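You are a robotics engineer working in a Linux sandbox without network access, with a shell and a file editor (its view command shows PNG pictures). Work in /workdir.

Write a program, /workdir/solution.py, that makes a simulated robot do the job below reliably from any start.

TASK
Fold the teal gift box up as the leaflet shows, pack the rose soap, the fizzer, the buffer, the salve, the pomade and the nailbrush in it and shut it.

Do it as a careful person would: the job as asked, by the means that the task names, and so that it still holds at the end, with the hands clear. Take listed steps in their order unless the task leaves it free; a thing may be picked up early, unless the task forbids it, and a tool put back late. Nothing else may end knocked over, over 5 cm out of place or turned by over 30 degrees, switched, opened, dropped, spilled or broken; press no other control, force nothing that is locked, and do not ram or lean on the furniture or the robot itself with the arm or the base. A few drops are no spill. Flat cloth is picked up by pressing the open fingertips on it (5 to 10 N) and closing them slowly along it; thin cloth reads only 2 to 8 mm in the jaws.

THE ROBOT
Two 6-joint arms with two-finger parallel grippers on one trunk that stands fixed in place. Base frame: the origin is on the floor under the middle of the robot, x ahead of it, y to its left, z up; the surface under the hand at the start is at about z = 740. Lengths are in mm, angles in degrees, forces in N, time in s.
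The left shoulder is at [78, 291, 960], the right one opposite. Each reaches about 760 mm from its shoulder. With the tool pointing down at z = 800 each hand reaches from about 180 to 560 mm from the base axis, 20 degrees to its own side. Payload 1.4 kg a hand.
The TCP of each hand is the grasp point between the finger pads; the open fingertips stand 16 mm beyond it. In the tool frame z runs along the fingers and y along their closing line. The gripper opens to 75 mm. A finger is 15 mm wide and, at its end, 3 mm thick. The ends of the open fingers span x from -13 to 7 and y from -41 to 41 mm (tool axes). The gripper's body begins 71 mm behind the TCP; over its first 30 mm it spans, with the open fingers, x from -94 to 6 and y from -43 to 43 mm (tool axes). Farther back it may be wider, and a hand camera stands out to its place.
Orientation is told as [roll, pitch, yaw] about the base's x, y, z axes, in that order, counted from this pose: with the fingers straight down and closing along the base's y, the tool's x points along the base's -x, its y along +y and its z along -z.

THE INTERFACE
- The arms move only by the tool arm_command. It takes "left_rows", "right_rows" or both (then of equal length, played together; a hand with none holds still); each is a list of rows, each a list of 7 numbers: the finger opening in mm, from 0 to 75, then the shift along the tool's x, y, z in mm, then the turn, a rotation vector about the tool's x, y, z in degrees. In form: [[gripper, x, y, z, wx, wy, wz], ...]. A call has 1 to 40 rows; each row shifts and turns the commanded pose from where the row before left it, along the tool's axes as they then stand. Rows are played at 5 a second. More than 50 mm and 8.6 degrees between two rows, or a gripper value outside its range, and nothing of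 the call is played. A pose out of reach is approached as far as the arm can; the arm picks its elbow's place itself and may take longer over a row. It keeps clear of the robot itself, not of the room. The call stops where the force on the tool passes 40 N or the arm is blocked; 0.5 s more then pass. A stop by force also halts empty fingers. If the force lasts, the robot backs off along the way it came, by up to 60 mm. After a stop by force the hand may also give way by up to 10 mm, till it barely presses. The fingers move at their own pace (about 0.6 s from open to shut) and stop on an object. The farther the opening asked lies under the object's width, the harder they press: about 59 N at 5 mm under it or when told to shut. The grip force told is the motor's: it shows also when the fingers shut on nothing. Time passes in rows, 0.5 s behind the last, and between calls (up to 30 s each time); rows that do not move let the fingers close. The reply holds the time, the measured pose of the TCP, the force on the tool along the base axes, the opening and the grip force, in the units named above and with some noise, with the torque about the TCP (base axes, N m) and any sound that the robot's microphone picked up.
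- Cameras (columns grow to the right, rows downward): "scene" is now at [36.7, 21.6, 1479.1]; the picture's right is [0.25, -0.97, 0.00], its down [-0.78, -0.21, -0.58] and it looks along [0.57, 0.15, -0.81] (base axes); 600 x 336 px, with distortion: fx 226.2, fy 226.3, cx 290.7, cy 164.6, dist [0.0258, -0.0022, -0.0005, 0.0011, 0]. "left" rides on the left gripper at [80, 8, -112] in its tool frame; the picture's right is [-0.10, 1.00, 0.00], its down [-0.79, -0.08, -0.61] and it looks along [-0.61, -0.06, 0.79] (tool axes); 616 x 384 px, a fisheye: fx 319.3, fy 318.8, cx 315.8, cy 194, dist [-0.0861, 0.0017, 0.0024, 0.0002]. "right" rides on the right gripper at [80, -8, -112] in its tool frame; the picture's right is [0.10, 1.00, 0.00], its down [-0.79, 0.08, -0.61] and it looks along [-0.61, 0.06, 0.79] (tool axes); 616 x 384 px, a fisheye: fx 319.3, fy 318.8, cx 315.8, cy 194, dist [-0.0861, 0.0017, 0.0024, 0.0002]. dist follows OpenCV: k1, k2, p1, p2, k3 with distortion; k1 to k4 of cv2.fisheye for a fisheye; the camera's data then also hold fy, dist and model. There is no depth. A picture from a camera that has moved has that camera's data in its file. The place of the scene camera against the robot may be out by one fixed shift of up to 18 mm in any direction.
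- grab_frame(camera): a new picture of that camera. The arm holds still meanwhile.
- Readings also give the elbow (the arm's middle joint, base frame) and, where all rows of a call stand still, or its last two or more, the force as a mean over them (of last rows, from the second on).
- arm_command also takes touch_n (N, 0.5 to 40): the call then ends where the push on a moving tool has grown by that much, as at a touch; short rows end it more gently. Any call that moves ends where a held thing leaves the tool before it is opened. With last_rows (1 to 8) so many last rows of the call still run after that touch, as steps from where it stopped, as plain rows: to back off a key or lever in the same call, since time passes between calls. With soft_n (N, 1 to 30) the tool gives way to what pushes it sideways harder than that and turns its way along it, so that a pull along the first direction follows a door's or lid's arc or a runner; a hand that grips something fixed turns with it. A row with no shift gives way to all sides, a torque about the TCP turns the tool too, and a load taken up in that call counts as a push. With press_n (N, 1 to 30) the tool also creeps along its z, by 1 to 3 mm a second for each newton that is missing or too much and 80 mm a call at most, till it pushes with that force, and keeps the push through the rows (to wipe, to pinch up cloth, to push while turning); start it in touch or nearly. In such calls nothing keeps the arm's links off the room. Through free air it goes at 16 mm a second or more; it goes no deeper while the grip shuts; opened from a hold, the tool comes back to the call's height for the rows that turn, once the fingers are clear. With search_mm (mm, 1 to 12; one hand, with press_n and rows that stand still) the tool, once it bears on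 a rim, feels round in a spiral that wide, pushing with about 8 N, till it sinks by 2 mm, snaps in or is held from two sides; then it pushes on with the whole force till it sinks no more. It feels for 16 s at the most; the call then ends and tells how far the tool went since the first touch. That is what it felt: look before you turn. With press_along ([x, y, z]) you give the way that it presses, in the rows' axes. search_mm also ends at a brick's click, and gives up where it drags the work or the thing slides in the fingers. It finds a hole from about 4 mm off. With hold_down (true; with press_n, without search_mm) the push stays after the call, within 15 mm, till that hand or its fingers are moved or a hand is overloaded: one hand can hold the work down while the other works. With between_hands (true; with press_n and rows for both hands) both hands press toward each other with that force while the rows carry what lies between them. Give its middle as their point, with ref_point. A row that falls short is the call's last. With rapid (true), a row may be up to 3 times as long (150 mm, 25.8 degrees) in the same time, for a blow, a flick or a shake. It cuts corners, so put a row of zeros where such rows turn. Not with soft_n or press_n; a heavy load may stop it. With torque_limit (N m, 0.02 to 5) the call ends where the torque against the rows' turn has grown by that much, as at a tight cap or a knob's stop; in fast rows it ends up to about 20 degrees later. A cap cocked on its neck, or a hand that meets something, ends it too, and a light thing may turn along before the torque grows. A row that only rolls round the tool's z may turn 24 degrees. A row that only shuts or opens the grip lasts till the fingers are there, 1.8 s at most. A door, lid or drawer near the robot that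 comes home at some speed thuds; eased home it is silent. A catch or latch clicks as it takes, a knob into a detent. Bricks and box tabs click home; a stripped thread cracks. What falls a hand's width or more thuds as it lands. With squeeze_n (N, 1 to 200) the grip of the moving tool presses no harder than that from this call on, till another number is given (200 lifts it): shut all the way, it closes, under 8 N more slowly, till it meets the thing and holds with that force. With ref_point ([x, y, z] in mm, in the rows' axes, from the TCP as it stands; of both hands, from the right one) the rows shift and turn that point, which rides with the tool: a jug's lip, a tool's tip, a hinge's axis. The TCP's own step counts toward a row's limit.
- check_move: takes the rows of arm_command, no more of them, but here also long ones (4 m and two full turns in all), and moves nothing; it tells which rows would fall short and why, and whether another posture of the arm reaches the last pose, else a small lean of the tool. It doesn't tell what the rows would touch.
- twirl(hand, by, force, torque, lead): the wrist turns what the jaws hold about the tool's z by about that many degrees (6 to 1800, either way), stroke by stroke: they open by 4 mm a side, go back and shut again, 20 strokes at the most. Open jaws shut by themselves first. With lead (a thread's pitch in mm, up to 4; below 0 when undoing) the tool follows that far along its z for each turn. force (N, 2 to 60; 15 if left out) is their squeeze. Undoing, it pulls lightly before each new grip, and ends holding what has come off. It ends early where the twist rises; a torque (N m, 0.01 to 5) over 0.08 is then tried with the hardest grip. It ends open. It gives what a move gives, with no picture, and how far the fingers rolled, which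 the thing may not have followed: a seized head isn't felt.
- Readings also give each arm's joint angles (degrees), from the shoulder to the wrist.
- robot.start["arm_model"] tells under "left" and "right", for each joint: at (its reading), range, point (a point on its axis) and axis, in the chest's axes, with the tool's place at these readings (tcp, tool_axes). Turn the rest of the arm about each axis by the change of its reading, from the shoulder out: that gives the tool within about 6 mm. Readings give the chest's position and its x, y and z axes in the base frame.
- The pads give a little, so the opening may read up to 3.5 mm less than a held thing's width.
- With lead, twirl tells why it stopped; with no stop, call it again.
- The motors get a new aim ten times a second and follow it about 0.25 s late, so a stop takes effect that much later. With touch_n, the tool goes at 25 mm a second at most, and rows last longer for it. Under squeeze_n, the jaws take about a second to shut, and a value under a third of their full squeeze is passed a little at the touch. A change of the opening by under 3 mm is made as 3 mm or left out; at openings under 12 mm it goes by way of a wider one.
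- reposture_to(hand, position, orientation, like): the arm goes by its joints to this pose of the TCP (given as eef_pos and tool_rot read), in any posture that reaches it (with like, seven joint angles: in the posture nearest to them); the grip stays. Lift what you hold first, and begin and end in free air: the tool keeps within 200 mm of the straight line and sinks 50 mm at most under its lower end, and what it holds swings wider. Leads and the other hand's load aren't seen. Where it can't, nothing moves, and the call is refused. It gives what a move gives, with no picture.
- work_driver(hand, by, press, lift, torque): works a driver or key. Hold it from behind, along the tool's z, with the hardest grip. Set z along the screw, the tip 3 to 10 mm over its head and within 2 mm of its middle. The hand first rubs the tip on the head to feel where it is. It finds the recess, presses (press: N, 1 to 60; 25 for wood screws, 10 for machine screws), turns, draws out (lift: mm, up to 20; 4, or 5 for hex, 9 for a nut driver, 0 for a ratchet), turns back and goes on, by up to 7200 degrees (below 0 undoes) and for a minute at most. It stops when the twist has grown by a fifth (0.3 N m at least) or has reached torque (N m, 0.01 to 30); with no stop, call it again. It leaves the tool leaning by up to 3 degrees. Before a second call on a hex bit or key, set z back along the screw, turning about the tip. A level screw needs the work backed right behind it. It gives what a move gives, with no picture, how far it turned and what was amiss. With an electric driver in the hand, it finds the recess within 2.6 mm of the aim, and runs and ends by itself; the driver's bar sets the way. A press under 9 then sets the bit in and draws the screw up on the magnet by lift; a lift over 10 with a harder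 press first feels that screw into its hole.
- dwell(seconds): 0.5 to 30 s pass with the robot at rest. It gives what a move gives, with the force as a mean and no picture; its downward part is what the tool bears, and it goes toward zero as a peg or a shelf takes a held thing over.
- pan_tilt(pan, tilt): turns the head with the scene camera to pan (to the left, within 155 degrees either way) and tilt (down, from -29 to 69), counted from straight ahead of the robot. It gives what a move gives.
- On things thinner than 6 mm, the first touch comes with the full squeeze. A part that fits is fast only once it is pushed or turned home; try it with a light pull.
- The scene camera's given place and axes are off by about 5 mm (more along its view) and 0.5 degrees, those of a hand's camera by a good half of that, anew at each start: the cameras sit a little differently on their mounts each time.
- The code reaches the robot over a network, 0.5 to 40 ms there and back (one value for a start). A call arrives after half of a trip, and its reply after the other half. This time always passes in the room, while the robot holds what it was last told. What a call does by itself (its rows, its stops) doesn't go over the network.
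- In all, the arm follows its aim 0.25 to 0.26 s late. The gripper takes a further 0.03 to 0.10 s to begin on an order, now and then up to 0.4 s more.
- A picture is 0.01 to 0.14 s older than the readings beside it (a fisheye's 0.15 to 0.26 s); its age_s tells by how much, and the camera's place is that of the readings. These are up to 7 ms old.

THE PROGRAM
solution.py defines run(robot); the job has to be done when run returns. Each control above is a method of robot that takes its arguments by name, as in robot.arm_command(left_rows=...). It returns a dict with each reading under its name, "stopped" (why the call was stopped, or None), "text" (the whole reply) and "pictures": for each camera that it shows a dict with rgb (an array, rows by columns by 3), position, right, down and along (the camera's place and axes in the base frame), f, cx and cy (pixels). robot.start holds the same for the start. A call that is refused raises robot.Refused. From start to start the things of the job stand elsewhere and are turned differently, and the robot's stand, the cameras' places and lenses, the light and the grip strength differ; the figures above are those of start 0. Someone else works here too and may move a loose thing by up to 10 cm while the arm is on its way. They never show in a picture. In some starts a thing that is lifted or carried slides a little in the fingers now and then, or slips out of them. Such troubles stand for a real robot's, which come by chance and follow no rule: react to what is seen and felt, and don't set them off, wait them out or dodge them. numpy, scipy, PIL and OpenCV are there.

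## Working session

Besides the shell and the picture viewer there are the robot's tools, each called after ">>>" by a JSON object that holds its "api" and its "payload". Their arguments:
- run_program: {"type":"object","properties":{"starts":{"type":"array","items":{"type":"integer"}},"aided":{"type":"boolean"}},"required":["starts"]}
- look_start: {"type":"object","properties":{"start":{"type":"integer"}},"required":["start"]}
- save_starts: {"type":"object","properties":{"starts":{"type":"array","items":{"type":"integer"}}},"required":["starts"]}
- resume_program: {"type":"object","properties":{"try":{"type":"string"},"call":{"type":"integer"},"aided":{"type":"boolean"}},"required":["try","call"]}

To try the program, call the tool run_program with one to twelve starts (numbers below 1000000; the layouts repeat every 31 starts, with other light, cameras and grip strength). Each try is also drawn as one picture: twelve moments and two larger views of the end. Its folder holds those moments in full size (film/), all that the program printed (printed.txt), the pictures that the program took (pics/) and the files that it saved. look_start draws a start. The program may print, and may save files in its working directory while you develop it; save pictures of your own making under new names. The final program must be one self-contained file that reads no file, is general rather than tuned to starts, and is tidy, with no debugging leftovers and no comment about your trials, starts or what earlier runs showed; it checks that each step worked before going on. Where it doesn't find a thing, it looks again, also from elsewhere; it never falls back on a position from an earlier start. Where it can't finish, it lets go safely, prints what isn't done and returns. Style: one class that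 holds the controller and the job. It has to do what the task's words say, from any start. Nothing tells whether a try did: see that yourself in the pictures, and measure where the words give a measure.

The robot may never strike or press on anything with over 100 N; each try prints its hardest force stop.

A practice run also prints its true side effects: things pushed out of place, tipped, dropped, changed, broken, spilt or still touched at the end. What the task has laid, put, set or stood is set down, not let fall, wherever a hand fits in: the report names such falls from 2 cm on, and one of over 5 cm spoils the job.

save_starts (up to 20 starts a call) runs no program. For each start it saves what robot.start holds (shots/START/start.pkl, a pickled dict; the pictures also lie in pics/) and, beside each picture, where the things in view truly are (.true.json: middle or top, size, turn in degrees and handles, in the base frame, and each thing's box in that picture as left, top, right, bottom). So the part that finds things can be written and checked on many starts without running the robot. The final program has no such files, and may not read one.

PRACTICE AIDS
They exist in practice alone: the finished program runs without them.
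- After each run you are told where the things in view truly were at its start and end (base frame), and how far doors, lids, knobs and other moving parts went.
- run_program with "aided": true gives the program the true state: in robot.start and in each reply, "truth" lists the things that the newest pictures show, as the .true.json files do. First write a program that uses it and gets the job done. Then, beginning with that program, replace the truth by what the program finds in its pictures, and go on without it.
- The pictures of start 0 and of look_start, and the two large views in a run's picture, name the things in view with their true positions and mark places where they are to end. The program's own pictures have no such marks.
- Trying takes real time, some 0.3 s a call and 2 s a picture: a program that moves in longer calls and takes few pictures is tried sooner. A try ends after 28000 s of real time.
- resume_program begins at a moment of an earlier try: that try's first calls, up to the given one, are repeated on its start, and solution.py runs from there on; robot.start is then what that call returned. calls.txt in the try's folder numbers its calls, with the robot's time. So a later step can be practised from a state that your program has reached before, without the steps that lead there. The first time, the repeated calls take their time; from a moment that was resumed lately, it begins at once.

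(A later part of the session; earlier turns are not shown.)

```bash
cd /workdir && cat src/e_tray.py src/g_job.py src/z_dev.py
```

```text
    # -------------------------------------------------- front wall, back wall, lid

    @staticmethod
    def rolled(y, z, roll, gap=0.0):
        """A fingertip on the box's midline, rolled toward the lid.

        With a positive gap the finger nearer the lid is meant, with a negative one the other.
        """
        R = turn(roll * EX)
        return np.array([0.0, y, z]), R @ -EZ, -EX, R @ EY * gap / 2

    def outside(self, name, distance, clear=0.0, **angles):
        """The y and z of a point on a panel's outer face, some distance from its crease."""
        angles = {key.replace("_", " "): angle for key, angle in angles.items()}
        T, panel = panel_frames(np.eye(4), {**self.angles, **angles})[name], PANELS[name]
        return place(T, panel.crease + distance * panel.outward - (CARD / 2 + clear) * EZ)[1:]

    def crease_inner_wall(self):
        self.slide_blank("front wall")
        self.fold(self.front_hand, "inner wall", 58, 165)
        self.park(self.front_hand)

    def raise_front_wall(self):
        """Lift the front wall by its crease until a finger fits under it, then push it up."""
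        hand = self.front_hand

        def pose(angle, distance, roll=40, height=0):
            y, z = self.outside("front wall", distance, front_wall=angle)
            return self.rolled(y, z + height, roll, -75)

        self.hold(self.lid_hand, (-15, 30), 20.0, self.rolled(0, 0, -18)[1:3])
        self.hover(hand, *pose(0, 90, height=60), opening=75.0)
        self.look(hand, "front wall")
        self.add_reach(hand, *pose(0, 90, height=25), step=10.0)
        self.reach(hand, *pose(0, 70, height=7), step=10.0)
        if self.angles["front wall"] < 20:
            self.reach(hand, *pose(0, 66, height=2), push=-3 * EZ, step=1.5)
            self.reach(hand, *pose(0, 50, height=2), push=4 * EY - EZ, step=3.0)
            for angle in range(10, 61, 10):
                self.add_reach(hand, *pose(angle, 52), push=turn(-angle * EX) @ [0, 2, 3], step=4.0)
            self.play()
            self.add_reach(hand, *pose(30, 75), push=0 * EZ, step=6.0)
        self.reach(hand, *pose(8, 62, 50), step=6.0)
        for angle, roll in ((12, 50), (30, 50), (45, 50), (60, 48), (75, 45), (90, 42)):
            push = turn(-angle * EX) @ EZ * (2 + angle / 30)
            self.add_reach(hand, *pose(angle, 38, roll), push=push, step=4.0)
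        self.play()

    def roll_in(self):
        """Press the inner wall down over the ears, which draws the sides in, and pinch it flat."""
        hand = self.front_hand
        for roll, gap in ((66, 75), (66, 62), (66, 49), (46, 48)):
            pose = self.rolled(-84, 41, roll, -gap)
            self.add_reach(hand, *pose, opening=gap, push=3.7 * EY, step=4.0)
        self.play(squeeze_n=20.0)
        z = 72.0
        for force in np.minimum(np.arange(3.0, 40.0), 19):
            y = np.interp(z, [34, 46, 58, 72], [-60, -55, -47, -46])
            roll = np.interp(z, [42, 58, 72], [0, 16, 34])
            gap = min(47.0, (y + 90) / cos(roll))
            pose = self.rolled(y, max(z - 5, 48), roll, gap)
            self.reach(hand, *pose, opening=gap, push=-force * EZ, step=3.0)
            self.wait(1.0)
            _, y, z = self.in_box(hand)
            if z < 33:
                break
        if z >= 33 or y < -68:
            raise RuntimeError("the inner wall does not go down")
        self.reach(hand, *self.rolled(-58, 11, 0, 31), opening=31.0, push=-EZ, step=4.0)
        for gap in (24, 18, 13, 9):
            pose = self.rolled(-83, 10, 0, -gap)
            self.reach(hand, *pose, opening=gap - 4, step=2.0, squeeze=35.0)
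        self.grip(hand, 0.0, 45.0)
        self.wait()
        if not 6 < self.opening(hand) < 11.5:
            raise RuntimeError("the inner wall does not lie flat")

    def lock_tabs(self):
        """Press on the rim while the pinch keeps the tabs over their slots, until they click."""
        hand, presser = self.front_hand, self.lid_hand
        slant = turn(-22 * EX) @ turn(-5 * EY) @ -EZ, turn(240 * EZ) @ EX
        self.lift(presser, 90)
        self.add_reach(presser, [-50, 20, 90], *slant)
        self.reach(presser, [-64, -76, 78], *slant)
        self.reach(presser, [-64, -77, 63], *slant, step=6.0)
        self.settle(presser)
        self.reach(presser, [-64, -77, 56], *slant, push=-5 * EZ, step=1.5)
        self.clicks = 0
        for force in (15, 19, 22, 24, 26, 28, 30, 31, 32, 32):
            self.grip(hand, 0.0, 8.0)
            self.reach(presser, [-64, -78, 54], *slant, push=-force * EZ, step=3.0)
            self.wait()
            self.grip(hand, 13.0)
            if self.clicks >= 2:
                break
        else:
            raise RuntimeError("the tabs do not click home")
        self.move(presser, push=-30 * EZ, step=3.0)
        self.wait(2.0)
        self.locked = dict.fromkeys(TRAY, 89.5)
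        self.angles.update(self.locked)
        self.move(presser, push=0 * EZ)
        self.reach(presser, [-60, -20, 110], *slant)
        self.grip(hand, 40.0)
        self.park(presser)
        self.lift(hand, 85)

    def fold_front(self):
        self.raise_front_wall()
        self.angles["front wall"] = 56.0
        self.roll_in()
        self.lock_tabs()

    def take_tray(self, station):
        """Take the tray by its front wall and slide it to a station."""
        hand, arm, goal = self.front_hand, self.arms[self.front_hand], self.station(station)
        self.hover(hand, *self.rolled(-78, 85, 0), opening=45.0)
        self.look(hand)
        self.reach(hand, *self.rolled(-78, 18, 0), step=8.0)
        self.settle(hand, 2.0)
        self.grip(hand, 0.0, 25.0)
        arm.box, self.box = goal @ np.linalg.inv(self.box) @ arm.box, goal
        self.reach(hand, *self.rolled(-78, 18, 0), step=6.0)
        self.look(hand)

    def leave_tray(self):
        self.move(self.front_hand, push=0 * EZ)
        self.grip(self.front_hand, 30.0)
        self.lift(self.front_hand, 90)

    def slide_tray(self, station):
        if abs((self.box - self.station(station)) * [200, 200, 0, 1]).max() > 10:
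            self.park(self.lid_hand)
            self.take_tray(station)
            self.leave_tray()
        self.park(self.front_hand)

    def fold_on_lid(self, name, rest, limit):
        self.slide_tray(name)
        self.fold(self.lid_hand, name, rest, limit)

    def tuck_back_ears(self):
        """Push the back ears right in: while they stick out they jam the back wall."""
        hand = self.lid_hand
        self.move(self.front_hand, push=-15 * EZ)
        for name, way in (("far back ear", 1), ("near back ear", -1)):
            slant = np.array([0.25 + 0.25 * way, -0.3, -1]), -EX
            self.hover(hand, [48 * way, 118, 80], *slant, opening=0.0)
            self.look(hand, name)
            if self.angles[name] < 86:
                self.add_reach(hand, [48 * way, 118, 28], *slant, step=8.0)
                self.add_reach(hand, [48 * way, 80, 28], *slant, step=6.0)
                self.add_reach(hand, [58 * way, 48, 28], *slant, step=6.0)
                self.reach(hand, [85 * way, 30, 28], *slant, push=3 * way * EX, step=4.0)
                self.add_reach(hand, [55 * way, 50, 28], *slant, push=0 * EX, step=8.0)
                self.lift(hand, 85)
                self.look(hand, name)
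            if self.angles[name] < 84:
                raise RuntimeError(f"the {name} does not stay in")
        self.move(self.front_hand, push=0 * EZ)

    def raise_back_wall(self):
        """Tilt the tray to get a finger under the lid, and push the back wall up with it."""
        holder, hand = self.front_hand, self.lid_hand
        self.worked.add("back wall")
        if self.angles["back wall"] > 20:
            return
        self.park(hand)
        self.take_tray("lid")
        self.tuck_back_ears()
        self.hover(hand, *self.rolled(325, 75, -60), opening=0.0)
        self.look(hand)
        self.reach(holder, *self.rolled(-85, 19, 22), step=5.0)
        self.add_reach(hand, *self.rolled(310, 33, -60), step=10.0)
        self.reach(hand, *self.rolled(240, 33, -60), step=10.0)
        self.add_reach(hand, *self.rolled(236, 72, -60), step=5.0)
        self.reach(holder, *self.rolled(-78, 18, 0), step=5.0)
        self.move(holder, push=-12 * EZ)
        for back, lid, distance, roll, force in (
            (35, 12, 120, -60, 1),
            (48, 13, 100, -65, 1),
            (60, 8, 50, -65, 2),
            (70, 3, 10, -62, 3),
            (90, 0, 10, -58, 4),
        ):
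            pose = self.rolled(*self.outside("lid", distance, 3, back_wall=back, lid=lid), roll)
            self.reach(hand, *pose, push=turn(back * EX) @ EZ * force, step=6.0)
        for back, distance, clear in ((50, 20, 3), (34, 60, 3), (26, 135, 10), (26, 195, 20)):
            pose = self.rolled(*self.outside("lid", distance, clear, back_wall=back, lid=0), -68)
            self.add_reach(hand, *pose, push=0 * EZ, step=8.0)
        self.play()
        self.leave_tray()
        self.angles.update({"back wall": 34.0, "lid": 0.0})
        self.look(holder, "back wall")
        if self.angles["back wall"] <= 20:
            raise RuntimeError("the back wall does not stay up")

    def bring_lid_over(self):
        """Push the lid most of the way over, with the other hand on the rim to steady the box."""
        front, hand = self.front_hand, self.lid_hand
        self.hover(front, *self.rolled(-85, 85, 50, -6), opening=0.0)
        self.look(front, "back wall", "lid")
        self.reach(front, *self.rolled(-79, 60, 50, -6), step=8.0)
        self.settle(front)
        self.reach(front, *self.rolled(-79, 52, 50, -6), push=-5 * EZ, step=1.5)
        self.reach(front, *self.rolled(-79, 52, 50, -6), push=2 * EY - 18 * EZ, step=4.0)
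        self.hover(hand, *self.rolled(*self.outside("lid", 195, 20), -68), opening=0.0)
        self.reach(hand, *self.rolled(*self.outside("lid", 135, 15), -68))
        for back, lid, distance, roll, force in (
            (54, 0, 135, -68, 0),
            (72, 5, 132, -64, 1),
            (90, 15, 126, -58, 1),
            (91, 32, 120, -48, 1),
            (91, 48, 115, -40, 1.5),
            (91, 64, 110, -35, 2),
        ):
            lid = max(lid, self.angles["lid"])
            y, z = self.outside("lid", distance, 1, back_wall=back, lid=lid)
            push = turn((back + lid) * EX) @ EZ * force
            self.add_reach(hand, *self.rolled(y, z, roll), push=push, step=5.0)
        self.play()
        self.move(front, push=0 * EZ)
        self.add_reach(front, *self.rolled(-85, 62, 55), step=4.0)
        self.add_reach(front, *self.rolled(-120, 75, 55), step=8.0)
        self.reach(front, *self.rolled(-120, 125, 35))
        self.angles.update({"back wall": 90.0, "lid": 64.0})
        self.look(front, "lid")
        if not 56 < self.angles["lid"] < 72:
            raise RuntimeError("the lid does not come over")

    def add_fork(self, lid, flap, slope, force, above=0.0):
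        """Queue a move of the front hand with one finger on the lid and the other on its flap."""
        y, z = self.outside("flap", 20, 1, back_wall=90, lid=lid, flap=flap)
        gap = (20 * sin(flap) - 2.5 * cos(flap) + CARD) / sin(slope)
        push = force * np.array([0, sin(lid), -cos(lid)]) - min(force, 0.5) * EZ
        pose = self.rolled(y, z + above, slope + lid - 90, -gap)
        self.add_reach(self.front_hand, *pose, opening=gap, push=push, step=4.0)

    def tuck_flap(self):
        """Bend the flap in against a finger behind the box, and lower it behind the front wall.

        The flap is left springy, because it is its pressure on that wall that keeps the lid shut.
        """
        front, back = self.front_hand, self.lid_hand
        lid, flap = self.angles["lid"], self.angles["flap"]
        self.grip(front, 32.0, 60.0)
        self.add_fork(lid, flap, 42, 0, above=18.0)
        self.play()
        self.settle(front)
        self.add_fork(67, flap, 42, 0.5)
        self.play()
        self.lift(back, 125)
        self.add_reach(back, *self.rolled(105, 80, -50))
        self.add_reach(back, *self.rolled(100, 42, -55), step=8.0)
        self.reach(back, *self.rolled(86, 42, -55), step=3.0)
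        for force in np.arange(1.0, 7.0, 0.7):
            self.add_fork(70, min(62 + 14 * force, 106), min(40 + 4 * force, 52), force)
            self.add_line(back, push=-force * EY, step=0.5)
            self.play()
            if force > 3 and self.in_box(back)[1] - self.in_box(front)[1] < 156:
                break
        self.add_fork(78, 106, 52, force)
        self.play()
        self.add_line(back, push=0 * EY, step=1.5)
        for roll, gap in ((30, 30), (18, 31), (8, 33), (8, 50)):
            self.add_reach(front, *self.rolled(-50, 76, roll, gap), opening=gap, push=-EZ, step=5.0)
        self.press_lid()
        self.reach(back, *self.rolled(125, 75, -50))

    def press_lid(self):
        hand = self.front_hand
        self.reach(hand, *self.rolled(-52, 51, 8, 50), push=-2 * EZ, step=3.0)
        self.insist(hand, 8.0)
        self.lift(hand, 110)
        self.angles.update({"back wall": 88.0, "lid": 92.0, "flap": 88.0})

    def lid_gape(self):
        """By how many degrees the lid is open."""
        return 180.0 - self.angles["back wall"] - self.angles["lid"]

    def shut(self):
        self.worked |= {"back wall", "lid"}
        if self.lid_gape() > 14:
            self.slide_tray("lid")
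            self.bring_lid_over()
            self.tuck_flap()
        self.park(self.lid_hand)
        for _ in range(3):
            self.hover(self.front_hand, *self.rolled(-52, 110, 8, 50), opening=50.0)
            self.wait(3.0)
            self.look(self.front_hand, "lid")
            if self.lid_gape() < 2.5:
                return self.park(self.front_hand)
            if self.lid_gape() > 14:
                break
            self.press_lid()
        raise RuntimeError("the lid does not stay shut")

    # --------------------------------------------------------------------- job

    def let_go(self):
        """Stop pressing and gripping, and take both hands out of the way."""
        for hand, arm in self.arms.items():
            if arm.queue:
                self.resync(hand)
        if self.load:
            with suppress(RuntimeError):
                self.put_back()
        for hand in (self.front_hand, self.lid_hand):
            with suppress(RuntimeError):
                p, R = self.pose(hand)
                self.move(hand, push=0 * EZ)
                if self.opening(hand) > 1.5 and self.reading[hand + "_finger_force"] > 2:
                    self.grip(hand, self.opening(hand) + 14)
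                self.move(hand, p - max(TABLE + 60 - p[2], 30) * R[:, 2], R, TIP, step=8.0)
        with suppress(RuntimeError):
            self.park(*SIDE)

    def attempt(self, step):
        """Do a step; after a mishap let go, find the box again and start the step anew."""
        self.worked = set()
        for tries_left in range(4, -1, -1):
            try:
                if tries_left < 4 and self.table:
                    self.find_box(changed=list(self.worked))
                return step()
            except RuntimeError as mishap:
                self.mishap(mishap)
                self.let_go()
                if not tries_left:
                    raise

    def steps(self):
        return {
            "calibrate": self.calibrate,
            "clear_table": self.clear_table,
            "far_wall": partial(self.fold_side_wall, "far wall"),
            "near_wall": partial(self.fold_side_wall, "near wall"),
            "ears": self.fold_ears,
            "inner": self.crease_inner_wall,
            "front": self.fold_front,
            "near_wing": partial(self.fold_on_lid, "near wing", 93, 170),
            "far_wing": partial(self.fold_on_lid, "far wing", 93, 170),
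            "flap": partial(self.fold_on_lid, "flap", 53, 108),
            "back_wall": self.raise_back_wall,
            "pack": self.pack,
            "shut": self.shut,
        }


import pickle, os, sys, time, traceback
np.set_printoptions(precision=1, suppress=True, linewidth=200)
TRUE = {'left side':'near wall','right side':'far wall','wall top':'rim','lid flap':'flap','left lid wing':'near wing','right lid wing':'far wing'}
QUIET=False
class Spy:
    def __init__(s, r, n): s.r=r; s.start=r.start; s.Refused=r.Refused; s.n=n; s.log=[]; s.seen={}; s.new={}; s.things={}
    def __getattr__(s, k):
        def f(**a):
            o=getattr(s.r,k)(**a); s.n+=1; s.log.append((s.n,k,a,o))
            ex=[l for l in o['text'].split('\n') if not l.startswith(('time','left_','right_','chest','head','left joints','right joints'))]
            if k=='arm_command' and 'left the tool' in o['text']: print('L',end='')
            elif k in('arm_command','dwell') and [l for l in ex if not l.startswith('stops so far')]: print('  !!',s.n,' | '.join(ex)[:260])
            for t in o.get('truth',[]):
                n=t['name'][14:]; n=TRUE.get(n,n).replace('left','near').replace('right','far')
                if 'now' in t and abs(s.seen.get(n,0)-t['now'])>1.4: s.seen[n]=t['now']; s.new[n]='%.0f'%t['now']
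                if 'teal' not in t['name'] and 'centre' in t: s.things[t['name']]=t
                if t['name']=='teal gift box':
                    b=np.array([*t['centre'][:2],t['yaw'],t['tilt']])
                    if abs(b-s.seen.get('box',0)).max()>1.5: s.seen['box']=b; s.new['box']='%g,%g,y%g,t%g'%tuple(b)
            return o
        return f
    def news(s):
        o=' '.join(f'{k}={v}' for k,v in s.new.items()); s.new={}; return o
class Dev(BoxPacker):
    def play(s, **o):
        hs=[h for h,a in s.arms.items() if a.queue]
        try: super().play(**o)
        finally:
            f=sys._getframe(1)
            while f.f_code.co_name in('move','reach','hover','lift','settle'): f=f.f_back
            for h in hs[-1:]:
                a=s.arms[h]
                if not QUIET and a.box is not None and f.f_code.co_name not in('park','feel_command','calibrate_arm','slide_blank'):
                    B=a.box[:3,:3].T; r=lambda v:' '.join('%.0f'%x for x in v)
                    if 'roll' in f.f_locals and f.f_code.co_name in('bend_over','pry'):
                        e=B@(s.pose(h,a.point)[0]-s.pose(h,a.point,a.goal)[0]); (f.f_locals['roll']>20 and 'reached' not in f.f_locals) and print('[%.0f g%.0f f%.0f %s]'%(f.f_locals['roll'],s.opening(h),s.reading[h+'_finger_force'],' '.join(v for k,v in s.robot.new.items() if k!='box')),end=''); s.robot.new={k:v for k,v in s.robot.new.items() if k=='box'}; continue
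                    if f.f_code.co_name in('pinch','pry','bend_over','fold'): continue
                    print(' .',s.robot.n,f.f_code.co_name+('%.0f'%f.f_locals['now'] if 'now' in f.f_locals else ''),h[0],'at',r(s.in_box(h)),'e',r(B@(s.pose(h,a.point)[0]-s.pose(h,a.point,a.goal)[0])),'F',r(B@s.force(h)),'g%.0f/%.0f f%.0f'%(s.opening(h),a.opening,s.reading[h+'_finger_force']),s.robot.news())
    def look(s,h,*c):
        s.fit=None; keep(s,str(s.robot.n))
        try: return super().look(h,*c)
        finally:
            f=s.fit
            if f and not QUIET: print(' look',s.robot.n,h[0],'q%.2f'%f.quality,*['%s~%.0f'%(n,f.angles[n])+'(%.0f)'%s.robot.seen.get(n,0) for n in c],s.robot.news())
            elif f and QUIET==1.5 and (c or f.quality<.8): print('',*['%.0f(%.0f)'%(f.angles[n],s.robot.seen.get(n,0)) for n in c],end='' if f.quality>.8 else '@%dq%.2f'%(s.robot.n,f.quality))
    def find_box(s,*a,**k):
        keep(s,str(s.robot.n))
        try: super().find_box(*a,**k); s.off=s.box[:2,3]-s.robot.seen.get('box',s.box[:2,3])[:2]
        finally: print(' F%.0f,%.0f/%.0f'%(*s.box[:2,3],np.degrees(np.arctan2(s.box[1,0],s.box[0,0])))+('' if s.fit.quality>.85 else '@%dq%.2f'%(s.robot.n,s.fit.quality)),end='')
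    def miss(s,i):
        t=s.robot.things.get(i.name)
        if not t: return '%s@%.0f,%.0f/%.0f'%(i.name[:3],*i.spot,i.yaw)
        m=90 if i.length==i.width else 180
        return '%s%+.0f%+.0f'%(i.name[:3],*(i.spot-t['centre'][:2]-s.off))+('' if i.round else '/%.0f'%((i.yaw-t['yaw']+m/2)%m-m/2))+(' TILT%d'%t['tilt'] if t['tilt']>5 else '')
    off=0
    def mishap(s,e): print('\n MISHAP',s.robot.n,str(e)[:90],[(f.name,f.lineno) for f in traceback.extract_tb(e.__traceback__)[1:] if f.name not in('play','reach','move')][-4:]); MISHAPS.append((s.robot.n,[f.name for f in traceback.extract_tb(e.__traceback__) if f.name not in('play','reach','move','look','grip')][-1]+': '+re.sub(r'stopped in row.*limit','force',str(e))[:24]))
    def find_items(s):
        super().find_items()
        if not QUIET or not hasattr(s,'told'): s.told=1; print(' items',s.robot.n,'edge%.0f'%s.table.edge,*[s.miss(i) for i in s.items if not i.packed])
    def inspect(s,h,i):
        keep(s,str(s.robot.n))
        try: super().inspect(h,i)
        finally:
            if QUIET is not True: print(' [%d %s %.2f'%(s.robot.n,h[0],LAST[0]),s.miss(i),end=']')
    def touch_down(s,h,*a):
        z=super().touch_down(h,*a)
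        if QUIET is not True: print(' z%+.0f'%z,end='')
        return z
    def take(s,h,i,p):
        try: super().take(h,i,p)
        finally:
            if QUIET is not True: print(' p%.0f g%.0f/%d f%.0f'%(np.degrees(np.arcsin(-p.take.R[2,0])),s.opening(h),p.span,s.reading[h+'_finger_force']),end='')
    def give(s,*a):
        try: super().give(*a)
        finally:
            if QUIET is not True: print()
    def rake(s,h,i): print(' RAKE',i.name,i.spot); super().rake(h,i)
    def calibrate_arm(s,h):
        ok=super().calibrate_arm(h); print(' cal',ok,(len(s.misfit)-21)//6,'%.1f'%np.mean(s.misfit**2),s.arms[h].cal[[3,6]],end=''); return ok
marks={}; MISHAPS=[]
LAST=[0]; fit_item0=fit_item
def fit_item(*a):
    r=fit_item0(*a); LAST[0]=r[0]; return r
def keep(d,name): marks[name]=pickle.dumps({**{k:v for k,v in d.__dict__.items() if k not in('robot','fit','misfit')},'n':d.robot.n})
def restore(d,st):
    for h,a in st.pop('arms',{}).items(): d.arms[h].__dict__.update(a.__dict__)
    d.__dict__.update(st)
def run(robot):
    import contextlib
    if 'mock' in vars(type(robot)) or SHOW: return run0(robot)
    with open('trace.txt','w') as f, contextlib.redirect_stdout(f): run0(robot)
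    print(*END,'; '.join('%d %s'%m for m in MISHAPS[:8]))
END=[]; SHOW=False
def run0(robot):
    st=pickle.loads(STATE) if STATE else {'n':0}
    spy=Spy(robot,st.pop('n')); d=Dev(spy); restore(d,st)
    try:
        S=d.steps(); names=STEPS or list(S)
        if names[-1].endswith('+'): names=names[:-1]+list(S)[list(S).index(names[-1][:-1]):]
        for name in names:
            print('\n==',name,spy.n,end='')
            keep(d,name)
            (d.attempt(S[name]) if RETRY else S[name]()) if name in S else getattr(d,name)() if hasattr(d,name) else globals()[name](d)
        keep(d,'end'); print('== end',spy.n); END.append('DONE')
    except Exception as e:
        END.append('FAILED in %s %d %r'%(name,spy.n,e)); print('\nFAILED',spy.n,repr(e),[(f.name,f.lineno) for f in traceback.extract_tb(e.__traceback__)[1:]])
    print('mishaps',MISHAPS)
    print('last',{k:(round(v) if k!='box' else v) for k,v in spy.seen.items()})
    if 'mock' not in vars(type(robot)): pickle.dump(marks,open('marks.pkl','wb')); pickle.dump((robot.start,spy.log),open('log.pkl','wb'))
```

```bash
cd /workdir && cat src/f_items.py build.py; ls runs | tail -20; ls runs/083_start2
```

```text
    # ------------------------------------------------------------------- items

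    def others(self, item):
        return [other for other in self.items if other is not item]

    def find_items(self):
        """With both arms out of the way, find the table and the items that are not packed yet."""
        self.park(*SIDE)
        missing = [item for item in self.items if not item.packed]
        for pan, tilt in ((0, 54), (28, 54), (-28, 54), (0, 42), (0, 68)):
            self.reading = self.robot.pan_tilt(pan=pan, tilt=tilt)
            view = self.snap("scene")
            table = survey(view)
            self.table = self.table or table
            matches = [
                (np.linalg.norm((look - item.look) / LOOK_SPREAD), spot, item)
                for (spot, look), item in product(zip(table.spots, table.looks), missing)
            ]
            for unlikeness, spot, item in sorted(matches, key=lambda match: match[0]):
                placed = [other for other in self.items if other not in missing]
                free = all(item_distance(other, spot) > 8 for other in placed)
                if item in missing and free and unlikeness < 6:
                    score, spot, yaw = fit_item(view, item, spot, placed)
                    if score > 0.25:
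                        item.spot, item.yaw = spot, yaw
                        missing.remove(item)
            if not missing:
                return
        raise RuntimeError(f"the {missing[0].name} cannot be found")

    def inspect(self, hand, item):
        """Measure an item's place from a hand's camera."""
        self.feel_command(hand)
        score, spot, yaw = fit_item(self.snap(hand), item, item.spot, self.others(item))
        if score < 0.3:
            raise RuntimeError(f"the {item.name} is not where it was")
        item.spot, item.yaw = spot, yaw

    def clearance(self, hand, q, opening, item):
        """How far a hand is from the box, the other items, the leaflet, the deck and the table."""
        spheres = arm_spheres(hand, q, self.arms[hand].cal, opening)[:-12]
        centres, (x, y, z, radius) = spheres[:, :3], spheres.T
        ahead, beside = self.table.stand.T[..., None]
        stand = np.hypot(np.maximum(ahead + 0.3 * (z - TABLE) - x, 0), beside - y)
        gaps = [item_distance(other, centres) for other in self.others(item)]
        gaps = [np.maximum(gap, z - TABLE - 22) for gap in gaps]
        gaps.append(card_distance(panel_frames(self.box, self.angles), centres))
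        gaps.append(stand.min(0, initial=1e3) - 10)
        gaps.append(np.maximum(x - DECK_X, z - DECK_Z - 10))
        gaps.append(np.where(radius > 15, z - TABLE - 12, np.inf))
        return (np.min(gaps, 0) - radius).min()

    def posture(self, hand, item, p, R, opening):
        """A pose of the finger pads, the place above it, and how much room the arm has there."""
        above = p + 62 * EZ - 20 * R[:, 2] * [1, 1, 0]
        deep, low, high = (self.solve(hand, at, R, PAD) for at in (p - 4 * EZ, p + 6 * EZ, above))
        room = min(joint_margin(deep), joint_margin(low) - 4, joint_margin(high) - 4, 20)
        if room > 0:
            room = min(room, 2 * self.clearance(hand, low, opening, item) + 4)
        return SimpleNamespace(p=p, R=R, above=above, q=high, opening=opening, room=room)

    def grasp(self, hand, item, spot, yaw, pitch, opening):
        """The best hold on an item at a spot, with the tool pitched about its closing line."""
        postures = []
        for heading in range(0, 360, 30) if yaw is None else (yaw, yaw + 180):
            side = turn(heading * EZ) @ EX
            R = tool_axes(-EZ * cos(pitch) - side * sin(pitch), side)
            posture = self.posture(hand, item, np.array([*spot, TABLE + 11]), R, opening)
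            posture.heading = heading
            posture.merit = posture.room + 2 * side[:2] @ unit(SHOULDER[hand][:2] - spot)
            postures.append(posture)
        return max(postures, key=lambda posture: (posture.room > 0, posture.merit))

    def plan_carry(self, hand, item, spot, yaw):
        """How a hand best takes an item to a spot, at any yaw if none is given; None if it can't."""
        plans = []
        for across, pitch in product((0,) if item.round else (0, 90), range(-34, 39, 6)):
            span = item.length if across else item.width
            heading = None if item.round else item.yaw + across
            take = self.grasp(hand, item, item.spot, heading, pitch, min(span + 24, 75))
            if take.room > 0:
                heading = None if yaw is None else yaw + across
                give = self.grasp(hand, item, spot, heading, pitch, span + 8)
                merit = min(take.merit, give.merit) - 0.15 * abs(pitch - 8) - 0.3 * span
                if give.room > 0:
                    plans.append((merit, SimpleNamespace(take=take, give=give, across=across, span=span)))
        return max(plans, key=lambda entry: entry[0], default=(0, None))[1]

    def go_above(self, hand, posture, opening=None):
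        self.add_swing(hand, posture.q, 45.0, opening)
        self.play()

    def touch_down(self, hand, p, R):
        """Lower the finger pads to a point, where the fingers or their load should come to rest."""
        self.move(hand, p + 24 * EZ, R, PAD, step=10.0)
        self.settle(hand, 2.0)
        self.add_line(hand, p + 6 * EZ, step=5.0)
        self.move(hand, p - 4 * EZ, push=-2 * EZ, step=2.5)
        height = self.pose(hand, PAD)[0][2] - p[2]
        self.move(hand, p + (height + 1) * EZ, push=0 * EZ)
        return height

    def take(self, hand, item, plan):
        self.grip(hand, plan.take.opening)
        if self.touch_down(hand, plan.take.p, plan.take.R) > 10:
            raise RuntimeError(f"the fingers do not get round the {item.name}")
        self.move(hand, self.pose(hand, PAD, self.arms[hand].goal)[0] + 3 * EZ)
        self.load = hand, plan.take
        self.grip(hand, 0.0, GENTLE)
        self.wait()
        self.check_hold(hand, item, plan)
        self.move(hand, plan.take.above, step=8.0)
        self.check_hold(hand, item, plan)

    def check_hold(self, hand, item, plan):
        if abs(self.opening(hand) + 1 - plan.span) > 6:
            raise RuntimeError(f"the {item.name} is not held")

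    def put_back(self):
        """Set an item that is still in the fingers down where it was taken."""
        (hand, posture), self.load = self.load, None
        if self.opening(hand) > 8:
            self.go_above(hand, posture)
            self.touch_down(hand, posture.p, posture.R)
            self.grip(hand, self.opening(hand) + 12)

    def give(self, hand, item, plan, p, R):
        self.check_hold(hand, item, plan)
        self.touch_down(hand, p, R)
        self.grip(hand, plan.give.opening)
        self.load = None
        self.move(hand, p + plan.give.above - plan.give.p, step=8.0)
        item.spot, item.yaw = p[:2], plan.give.heading - plan.across
        self.grip(hand, 75.0)
        self.inspect(hand, item)

    def fetch(self, hand, item, spot, yaw=None):
        """Pick an item up so that it can be put down at a spot.  Gives the plan, if there is one."""
        plan = self.plan_carry(hand, item, spot, yaw)
        for _ in range(4):
            if plan is None:
                return None
            self.go_above(hand, plan.take, 75.0)
            self.inspect(hand, item)
            before, plan = plan.take, self.plan_carry(hand, item, spot, yaw)
            if plan and np.linalg.norm(place(frame(before.R, before.p) - frame(plan.take.R, plan.take.p), [20, 0, -20])) < 10:
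                break
        self.go_above(hand, plan.take)
        self.take(hand, item, plan)
        return plan

    def rake(self, hand, item):
        """Draw an item that is too far to grasp nearer, with a fingertip pressed on it."""
        out = unit([*(item.spot - SHOULDER[hand][:2]), 0.0])

        def plan():
            postures = []
            for pitch, way, beyond in product(range(30, 70, 4), (1, -1), (-4, 2, 8)):
                R = tool_axes(out * sin(pitch) - EZ * cos(pitch), way * np.cross(EZ, out))
                p = [*item.spot, TABLE + 22] + beyond * out - R @ (TIP - PAD)
                posture = self.posture(hand, item, p, R, 0.0)
                postures.append(((posture.room > 0, posture.room + 2 * beyond), posture))
            best = max(postures, key=lambda entry: entry[0])[1]
            if best.room <= 0:
                raise RuntimeError(f"the {item.name} is out of reach")
            return best

        self.go_above(hand, plan(), 0.0)
        self.inspect(hand, item)
        posture = plan()
        p = posture.p + self.touch_down(hand, posture.p, posture.R) * EZ
        self.add_line(hand, push=-4 * EZ)
        self.move(hand, p - 70 * out, push=-4 * EZ - 2 * out, step=5.0)
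        self.lift(hand, 85)
        item.spot = item.spot - 55 * out[:2]

    def hands_for(self, item):
        return sorted(SIDE, key=lambda hand: np.linalg.norm(item.spot - SHOULDER[hand][:2]))

    def swept(self, points):
        """How far points are outside the area that the blank passes over between its stations."""
        poses = [self.box] + [self.station(name) for name in ("far wall", "near wall", "ears")]
        area = cv2.convexHull(np.float32([place(T, EDGES.points)[:, :2] for T in poses]).reshape(-1, 2))
        return -np.array([cv2.pointPolygonTest(area, tuple(point), True) for point in points])

    def set_aside(self, item):
        """Move an item to a free spot beside the blank's way that is within easy reach."""
        hand = self.hands_for(item)[0]
        spots = self.table.room
        reach = np.linalg.norm(spots - SHOULDER[hand][:2], axis=1)
        spots = spots[(reach < 475) & (spots[:, 0] > 325)]
        spots = spots[self.swept(spots) > item.length / 2 + 28]
        free = np.min([item_distance(other, spots) for other in self.others(item)], 0)
        merit = np.minimum(free - item.length / 2, 32) - 0.05 * abs(spots[:, 1]) + 0.01 * spots[:, 0]
        for spot in spots[np.argsort(-merit)[:15:5]]:
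            plan = self.fetch(hand, item, spot)
            if plan:
                self.go_above(hand, plan.give)
                return self.give(hand, item, plan, plan.give.p, plan.give.R)
        self.rake(hand, item)

    def in_the_way(self, item):
        reach = np.linalg.norm(item.spot - SHOULDER[self.hands_for(item)[0]][:2])
        return self.swept([item.spot])[0] < item.length / 2 + 16 or reach > 488 or item.spot[0] < 312

    def clear_table(self):
        """Set aside the items that lie where the blank must slide, or too far or near to pack."""
        for _ in range(14):
            self.find_items()
            waiting = [item for item in self.items if self.in_the_way(item)]
            if not waiting:
                return
            self.set_aside(min(waiting, key=lambda item: item.spot[0]))
        raise RuntimeError("the table cannot be cleared")

    def pack_item(self, item):
        slot = self.station("packing")[:3, :3] @ [*item.slot, CARD + 11]
        yaw = 90 + np.degrees(np.arctan2(self.box[1, 0], self.box[0, 0]))
        hand = self.hands_for(item)[0]
        self.park(OTHER[hand])
        plan = self.fetch(hand, item, place(self.box, slot)[:2], yaw)
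        if plan is None:
            raise RuntimeError(f"the {item.name} cannot be brought to the box")
        before = self.box[:3, :3]
        self.go_above(hand, plan.give)
        self.check_hold(hand, item, plan)
        self.look(hand)
        box = self.arms[hand].box
        self.give(hand, item, plan, place(box, slot), self.box[:3, :3] @ before.T @ plan.give.R)
        corners = item.spot + item_outline(item, item.yaw) - box[:2, 3]
        item.packed = (abs(corners @ box[:2, :2]) < [88, 72]).all()
        if not item.packed:
            raise RuntimeError(f"the {item.name} does not lie on the box's floor")

    def pack(self):
        self.slide_tray("packing")
        self.find_items()
        for item in sorted(self.items, key=lambda item: (self.hands_for(item), -item.slot[0])):
            if not item.packed:
                self.pack_item(item)
        self.park(*SIDE)

"""build.py [rundir:mark|-] [steps,comma] [extra.py]  -> dev solution.py"""
import sys,glob,pickle,os
a=sys.argv[1:]+[None]*3
src=''.join(open(f).read() for f in sorted(glob.glob('src/[a-x]*.py')))+open('src/z_dev.py').read()
st=None
if a[0] and a[0]!='-':
    d,m=a[0].split(':'); d=glob.glob(f'runs/{d}*')[0]; st=pickle.load(open(d+'/marks.pkl','rb'))[m]; print('resume',os.path.basename(d),'call',pickle.loads(st)['n'])
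src+=f"\nRETRY={bool(os.environ.get('RETRY'))}\nSTEPS={a[1].split(',') if a[1] and a[1]!='-' else None}\n"+(open(a[2]).read() if a[2] else '')+f"\nSTATE={st!r}\n"
open('solution.py','w').write(src)
073_start25
074_start25
075_start31
075_start5
075_start9
076_start31
076_start5
076_start9
077_start31
078_start31
079_start31
080_start31
081_start31
082_start31
083_start12
083_start2
083_start28
083_start3
083_start7
083_start8
calls.txt
film.png
marks.pkl
printed.txt
solution.py
trace.txt
```

```bash
cd /workdir && for s in 2 7 8; do echo "#### $s"; awk '/^== front/{p=1} /^== near_wing/{p=0} p' runs/083_start$s/trace.txt | grep -v "raise_front_wall\|hold " | head -52 | cut -c1-170; done
```

```text
#### 2
 look 555 l q0.95 
 look 559 r q0.97 front wall~-0(-0) 
 . 566 roll_in r at -0 -83 43 e -0 1 1 F -0 4 -2 g48/48 f0 inner wall=57
 . 567 roll_in r at 1 -47 68 e 1 -1 1 F 0 1 -4 g48/47 f1 rim=4 inner wall=73 front wall=89 far front ear=89 near front ear=89 near wall=77
 . 569 roll_in r at 0 -49 62 e 0 -2 -0 F -0 1 -5 g48/47 f1 inner wall=83 rim=6 front wall=86
 . 571 roll_in r at 0 -46 57 e 0 1 -0 F -0 1 -7 g48/47 f1 inner wall=86 front wall=89 far front ear=92 near front ear=92
 . 573 roll_in r at 0 -44 54 e 0 3 2 F -0 0 -9 g44/44 f2 near wall=78 inner wall=90 front wall=91 far front ear=95 near front ear=95
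 . 575 roll_in r at 1 -45 50 e 1 6 2 F -0 -0 -10 g40/40 f1 inner wall=95 near wall=80
 . 577 roll_in r at 0 -51 41 e 0 2 -7 F -0 -1 -7 g37/37 f1 inner wall=110 rim=9 far front ear=90 near front ear=90 near wall=82
L . 580 roll_in r at 0 -53 38 e 0 4 -10 F -0 -2 -6 g32/33 f3 inner wall=113 rim=11
 . 582 roll_in r at 1 -55 38 e 1 4 -10 F -0 -2 -6 g32/32 f1 inner wall=115
 . 584 roll_in r at 1 -55 36 e 1 3 -12 F -0 -2 -7 g32/32 f1 inner wall=117 near wall=84
 . 586 roll_in r at 1 -56 36 e 1 3 -12 F -0 -2 -8 g32/31 f2 inner wall=119
 . 588 roll_in r at 1 -57 35 e 1 3 -13 F -0 -2 -8 g32/31 f1 inner wall=120
 . 590 roll_in r at 0 -57 34 e 0 3 -14 F -0 -2 -8 g29/30 f1 inner wall=122
 . 592 roll_in r at 1 -58 32 e 1 2 -16 F -0 -2 -8 g29/30 f2 inner wall=124 rim=14 near wall=85
 . 594 roll_in r at 1 -54 23 e 1 4 12 F -0 1 -8 g29/31 f2 inner wall=127 rim=16
 . 595 roll_in r at 0 -84 23 e 0 -1 13 F 0 1 -8 g22/20 f17 rim=27
 . 596 roll_in r at 1 -85 23 e 1 -2 13 F 0 1 -8 g17/14 f21 inner wall=125 rim=36 near wall=87
 . 597 roll_in r at 1 -85 23 e 1 -2 13 F 0 1 -6 g12/9 f23 rim=47
 . 598 roll_in r at 1 -84 22 e 1 -1 12 F 0 1 -5 g9/5 f28 inner wall=124 rim=54
 . 599 grip r at 1 -85 21 e 1 -2 11 F 0 1 -5 g8/0 f56 rim=56
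 . 601 lock_tabs l at -15 32 87 e 1 2 -2 F -0 1 4 g0/0 f4 inner wall=122
  !! 602 left hand out of reach, approached as far as the arm can: row 22 (row 22: the arm would meet the other arm; short by 10.0 mm and 0.0 degrees)
 . 602 lock_tabs l at -63 -62 74 e 0 0 0 F -0 0 0 g0/0 f4 far wall=88

 MISHAP 602 an arm fell short of its way [('fold_front', 1380), ('lock_tabs', 1352)]
 . 603 let_go r at 1 -84 22 e 1 -1 12 F 0 1 -4 g8/0 f56 
 . 604 grip r at 0 -83 23 e 0 -0 12 F 1 0 -4 g22/22 f1 box=392,-22,y-3,t0 inner wall=111 front wall=89 rim=46
 . 605 let_go r at -2 -83 57 e -2 -2 -2 F 1 -1 4 g23/22 f2 box=389,-28,y-3,t6 rim=45
 . 606 let_go l at -61 -64 74 e 2 -2 0 F -0 0 1 g0/0 f4 
 . 607 let_go l at -63 -57 99 e 1 -3 -3 F -0 3 5 g0/0 f4 
 F378,-10/-2@622q0.00
 MISHAP 622 the box cannot be found [('find_box', 1908), ('find_box', 948)]
 . 623 let_go r at -108 -483 249 e -1 0 -0 F 0 0 0 g23/22 f3 box=291,-465,y-45,t35 rim=42 front wall=88 inner wall=105
 . 624 grip r at -108 -483 249 e -1 0 0 F 0 0 0 g36/37 f0 box=71,-443,y-77,t64
  !! 625 heard: thud
 . 625 let_go r at -109 -481 279 e 1 1 -0 F -0 0 1 g36/37 f0 box=38,-501,y-122,t0
 . 626 let_go l at -164 525 257 e 1 1 -1 F -0 -0 0 g0/0 f4 
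 . 627 let_go l at -168 521 284 e 1 1 -2 F -0 -0 2 g0/0 f4 
 F378,-10/-2@638q0.00
 MISHAP 638 the box cannot be found [('find_box', 1908), ('find_box', 948)]
 . 639 let_go r at -106 -484 251 e 1 -0 2 F 0 0 -1 g36/37 f0 
 . 640 let_go r at -108 -480 282 e 1 1 2 F -0 0 2 g36/37 f0 
 . 641 let_go l at -164 525 257 e 1 0 -1 F 0 0 -4 g0/0 f4 
 . 642 let_go l at -167 520 285 e 1 -0 -2 F -0 -0 1 g0/0 f4 
 F378,-10/-2@653q0.00
 MISHAP 653 the box cannot be found [('find_box', 1908), ('find_box', 948)]
 . 654 let_go r at -106 -483 252 e 1 0 3 F -0 -0 -2 g36/37 f0 
 . 655 let_go r at -108 -481 283 e 1 1 2 F -0 0 2 g36/37 f0 
 . 656 let_go l at -164 526 257 e 1 1 -1 F -0 0 -2 g0/0 f4 
 . 657 let_go l at -168 522 284 e 1 1 -2 F -0 -0 2 g0/0 f4 
#### 7
 look 566 l q0.93 
 look 570 r q0.92 front wall~1(0) 
 . 577 roll_in r at -1 -83 43 e -1 1 2 F -0 4 -2 g48/48 f1 inner wall=56 front wall=93 far front ear=100 near front ear=99
 . 578 roll_in r at -1 -46 70 e -1 -0 3 F -0 1 -5 g48/47 f0 rim=3 inner wall=68 near front ear=102 near wall=74
 . 580 roll_in r at -1 -46 68 e -1 0 4 F -0 1 -6 g48/47 f1 inner wall=70
 . 582 roll_in r at -1 -45 66 e -1 1 3 F -0 0 -7 g48/47 f2 inner wall=72
 . 584 roll_in r at -1 -45 65 e -1 2 4 F -0 1 -9 g48/47 f1 inner wall=74 near front ear=103 near wall=76
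 . 586 roll_in r at -1 -45 63 e -1 2 4 F -0 1 -10 g49/47 f1 inner wall=77 rim=5
 . 588 roll_in r at -1 -43 61 e -1 3 4 F -0 0 -11 g46/46 f1 inner wall=81 far front ear=102 near wall=77
 . 590 roll_in r at -1 -44 58 e -1 3 4 F -0 0 -12 g46/45 f1 inner wall=83
 . 592 roll_in r at -1 -44 58 e -1 3 4 F -0 0 -14 g46/45 f2 rim=7 inner wall=85 near wall=79
 . 594 roll_in r at -1 -44 56 e -1 4 4 F -0 0 -14 g43/44 f2 inner wall=87
 . 596 roll_in r at -1 -45 54 e -1 4 4 F -0 -0 -15 g43/42 f1 inner wall=88 near wall=80
 . 598 roll_in r at -1 -45 52 e -1 5 4 F -0 -1 -16 g40/41 f1 inner wall=90 near wall=82
 . 600 roll_in r at -1 -46 51 e -1 5 3 F -0 -1 -16 g40/39 f1 inner wall=94 rim=8 far front ear=100
 . 602 roll_in r at -1 -49 37 e -1 4 -11 F -0 -2 -11 g38/38 f2 inner wall=112 front wall=91 near front ear=91 near wall=84 rim=13 far front ear=91
 . 604 roll_in r at -2 -55 28 e -2 5 -20 F -0 -2 -8 g32/30 f14 inner wall=118 rim=22 front wall=90
 . 606 roll_in r at -1 -55 16 e -1 3 5 F -0 -0 -5 g30/31 f3 rim=26 near wall=85 inner wall=123
 . 607 roll_in r at -1 -85 13 e -1 -2 3 F 0 0 -3 g23/20 f27 inner wall=126 rim=33
 . 608 roll_in r at -0 -88 11 e -0 -5 1 F 0 0 -2 g15/14 f20 inner wall=125 rim=46 near wall=87
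 . 609 roll_in r at 0 -88 10 e 0 -5 0 F 0 0 -1 g8/9 f50 inner wall=123 rim=56
 . 610 roll_in r at -0 -86 10 e -0 -3 -0 F 0 0 -0 g8/5 f31 inner wall=122 rim=58
 . 611 grip r at -0 -86 10 e -0 -3 -0 F 0 0 -0 g8/0 f51 
 . 613 lock_tabs l at -14 31 88 e 1 1 -1 F -0 1 2 g0/0 f4 
 . 614 lock_tabs l at -62 -76 80 e 2 -0 2 F 0 -2 -3 g0/0 f4 far wall=88
 . 615 lock_tabs l at -64 -76 63 e -0 1 -0 F 1 -3 -3 g0/0 f4 
 . 616 lock_tabs l at -67 -72 52 e -3 5 -4 F 0 -2 -7 g0/0 f4 
 . 617 grip r at -0 -86 10 e 0 -3 -0 F 0 0 -0 g9/0 f11 
 . 618 lock_tabs l at -68 -73 51 e -4 5 -3 F 0 -2 -18 g0/0 f4 inner wall=119 rim=60
 . 620 grip r at -1 -84 10 e -0 -1 -0 F 0 -0 -0 g13/13 f1 inner wall=113 rim=62
 . 621 grip r at -1 -86 10 e -0 -3 -0 F 0 0 -0 g9/0 f18 inner wall=115 rim=65
 . 622 lock_tabs l at -69 -72 50 e -5 6 -4 F 0 -2 -22 g0/0 f4 
 . 624 grip r at -0 -84 9 e -0 -1 -1 F 0 -0 -0 g13/13 f0 inner wall=107 rim=69
 . 625 grip r at -1 -85 10 e -0 -2 -0 F 0 -0 -0 g9/0 f7 inner wall=109 rim=71
 . 626 lock_tabs l at -70 -71 48 e -6 7 -6 F 0 -2 -25 g0/0 f4 
  !! 628 heard: click, click
 . 628 grip r at -1 -85 10 e -0 -2 -0 F 0 -0 -0 g13/13 f0 inner wall=98 rim=81 near wall=89
 . 629 lock_tabs l at -71 -69 41 e -7 9 -13 F -1 0 -32 g0/0 f4 inner wall=93 rim=88
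 . 631 lock_tabs l at -64 -72 49 e -0 6 -5 F 0 -3 -2 g0/0 f4 inner wall=91 rim=90 box=399,-21,y-2,t0
 . 632 lock_tabs l at -60 -19 109 e 0 1 -1 F -0 1 1 g0/0 f4 
 . 633 grip r at -1 -85 10 e -0 -2 -0 F 0 -0 -0 g40/40 f0 
 . 635 lock_tabs r at -1 -87 85 e -1 -3 -1 F 1 -0 4 g40/40 f0 

#### 8
 look 586 l q0.96 
 look 590 r q0.93 front wall~1(-0) 
 . 597 roll_in r at 2 -83 43 e 2 1 2 F -0 4 -2 g49/48 f2 front wall=91 far front ear=94 near front ear=94
 . 598 roll_in r at 3 -47 69 e 3 -1 2 F -0 1 -4 g49/47 f0 rim=2 inner wall=71
 . 600 roll_in r at 3 -47 65 e 3 -1 2 F -0 1 -5 g49/47 f0 inner wall=78 front wall=89 far front ear=91 near front ear=92 near wall=76
 . 602 roll_in r at 3 -48 61 e 3 -1 2 F -0 1 -6 g49/47 f1 inner wall=84 rim=4
 . 604 roll_in r at 3 -45 57 e 3 1 1 F -1 0 -8 g46/46 f2 inner wall=88 front wall=89 far front ear=93 near front ear=94 near wall=78
 . 606 roll_in r at 3 -44 53 e 3 4 2 F -1 -0 -10 g43/43 f1 inner wall=92 rim=6 front wall=91 far front ear=95 near front ear=96
 . 608 roll_in r at 3 -45 49 e 3 6 1 F -0 -1 -10 g40/40 f1 inner wall=97 near wall=80
 . 610 roll_in r at 3 -51 41 e 3 4 -7 F -1 -2 -7 g34/34 f2 inner wall=110 rim=10 front wall=89 far front ear=90 near front ear=90 near wall=82
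 . 612 roll_in r at 2 -53 40 e 2 5 -8 F -1 -2 -6 g34/33 f1 inner wall=112
 . 614 roll_in r at 3 -54 39 e 3 4 -9 F -0 -1 -8 g34/32 f1 inner wall=114 near wall=83
 . 616 roll_in r at 3 -54 38 e 3 4 -10 F -0 -1 -8 g32/32 f5 inner wall=116
 . 618 roll_in r at 3 -55 37 e 3 3 -11 F -0 -1 -9 g31/32 f2 inner wall=118
 . 620 roll_in r at 3 -56 36 e 3 3 -12 F -0 -1 -9 g31/31 f1 inner wall=119
 . 622 roll_in r at 4 -57 35 e 4 3 -13 F -0 -2 -10 g31/31 f1 inner wall=121 rim=12 near wall=84
 . 624 roll_in r at 3 -58 33 e 3 2 -15 F -0 -2 -9 g31/30 f2 inner wall=122 rim=13
 . 626 roll_in r at 3 -54 23 e 3 4 12 F -0 1 -9 g32/31 f2 inner wall=127 rim=15
 . 627 roll_in r at 3 -84 23 e 3 -1 13 F -0 1 -8 g22/20 f19 rim=27 near wall=86
 . 628 roll_in r at 3 -85 22 e 3 -2 12 F -0 0 -8 g16/14 f21 inner wall=125 rim=38
 . 629 roll_in r at 3 -85 22 e 3 -2 12 F 0 1 -7 g12/9 f20 rim=49
 . 630 roll_in r at 3 -85 21 e 3 -2 11 F 0 0 -5 g9/5 f27 inner wall=123 rim=55
 . 631 grip r at 3 -85 21 e 3 -2 11 F -0 1 -5 g8/0 f51 rim=57
 . 633 lock_tabs l at -13 30 90 e 2 -0 1 F -0 1 2 g0/0 f10 inner wall=122 far wall=88
 . 634 lock_tabs l at -62 -76 80 e 2 -0 2 F 0 -2 -3 g0/0 f10 
 . 635 lock_tabs l at -64 -76 64 e 1 1 1 F 0 -3 -4 g0/0 f10 
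 . 636 lock_tabs l at -65 -75 59 e -1 2 -4 F 0 -2 -3 g0/0 f11 
 . 637 lock_tabs l at -62 -79 64 e 2 -2 1 F 0 -1 -1 g0/0 f10 near wall=88
 . 638 lock_tabs l at -63 -80 64 e 1 -3 1 F -0 -1 -0 g0/0 f10 
 . 639 lock_tabs l at -69 -73 53 e -5 4 -3 F 0 -3 -8 g0/0 f10 
 . 640 grip r at 3 -85 21 e 3 -2 11 F -0 1 -5 g9/0 f11 rim=59
 . 641 lock_tabs l at -71 -74 52 e -7 4 -2 F 0 -3 -19 g0/0 f11 inner wall=119
 . 643 grip r at 3 -83 21 e 3 -0 11 F 0 0 -5 g13/13 f2 rim=60 inner wall=111
 . 644 grip r at 3 -85 21 e 3 -2 11 F -0 1 -5 g8/0 f31 inner wall=116 rim=64
 . 645 lock_tabs l at -73 -73 49 e -9 5 -4 F 0 -2 -22 g0/0 f11 
 . 647 grip r at 3 -83 21 e 3 -0 11 F 0 0 -5 g13/13 f1 inner wall=107 rim=67
 . 648 grip r at 3 -85 21 e 3 -2 11 F -0 0 -5 g9/0 f22 inner wall=109 rim=71
 . 649 lock_tabs l at -74 -73 47 e -10 5 -7 F 0 -2 -25 g0/0 f10 
  !! 651 heard: click, click
 . 651 grip r at 3 -85 21 e 3 -2 11 F -0 0 -5 g13/13 f0 inner wall=99 rim=80
  !! 652 left hand out of reach, approached as far as the arm can: row 5 (row 5: the arm would meet the robot's body; short by 7.0 mm and 1.0 degrees)
 . 652 lock_tabs l at -78 -63 36 e 0 0 0 F -0 -0 -0 g0/0 f10 

 MISHAP 652 an arm fell short of its way [('fold_front', 1380), ('lock_tabs', 1366)]
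 . 653 let_go r at 7 -83 19 e 7 -0 9 F -0 0 -3 g13/13 f0 
 . 654 let_go r at 5 -81 59 e 2 -1 -1 F 1 -0 2 g13/13 f0 rim=82
 . 655 let_go l at -79 -63 36 e -1 -0 -1 F 0 0 1 g0/0 f11 
  !! 656 stops so far: 1, the hardest at 256 N | stopped in row 3 (left hand): the force on the tool passed its limit at 256 N (the readings are from after the stop); the
 . 656 let_go l at -93 -17 5 e 0 0 0 F -0 0 0 g0/0 f0 box=352,-22,y-2,t0
 look 669 l q0.90 
 look 673 r q0.91 front wall~121(89) 
 . 677 roll_in r at 4 -85 41 e 4 -1 0 F -1 5 -2 g48/48 f1 
```

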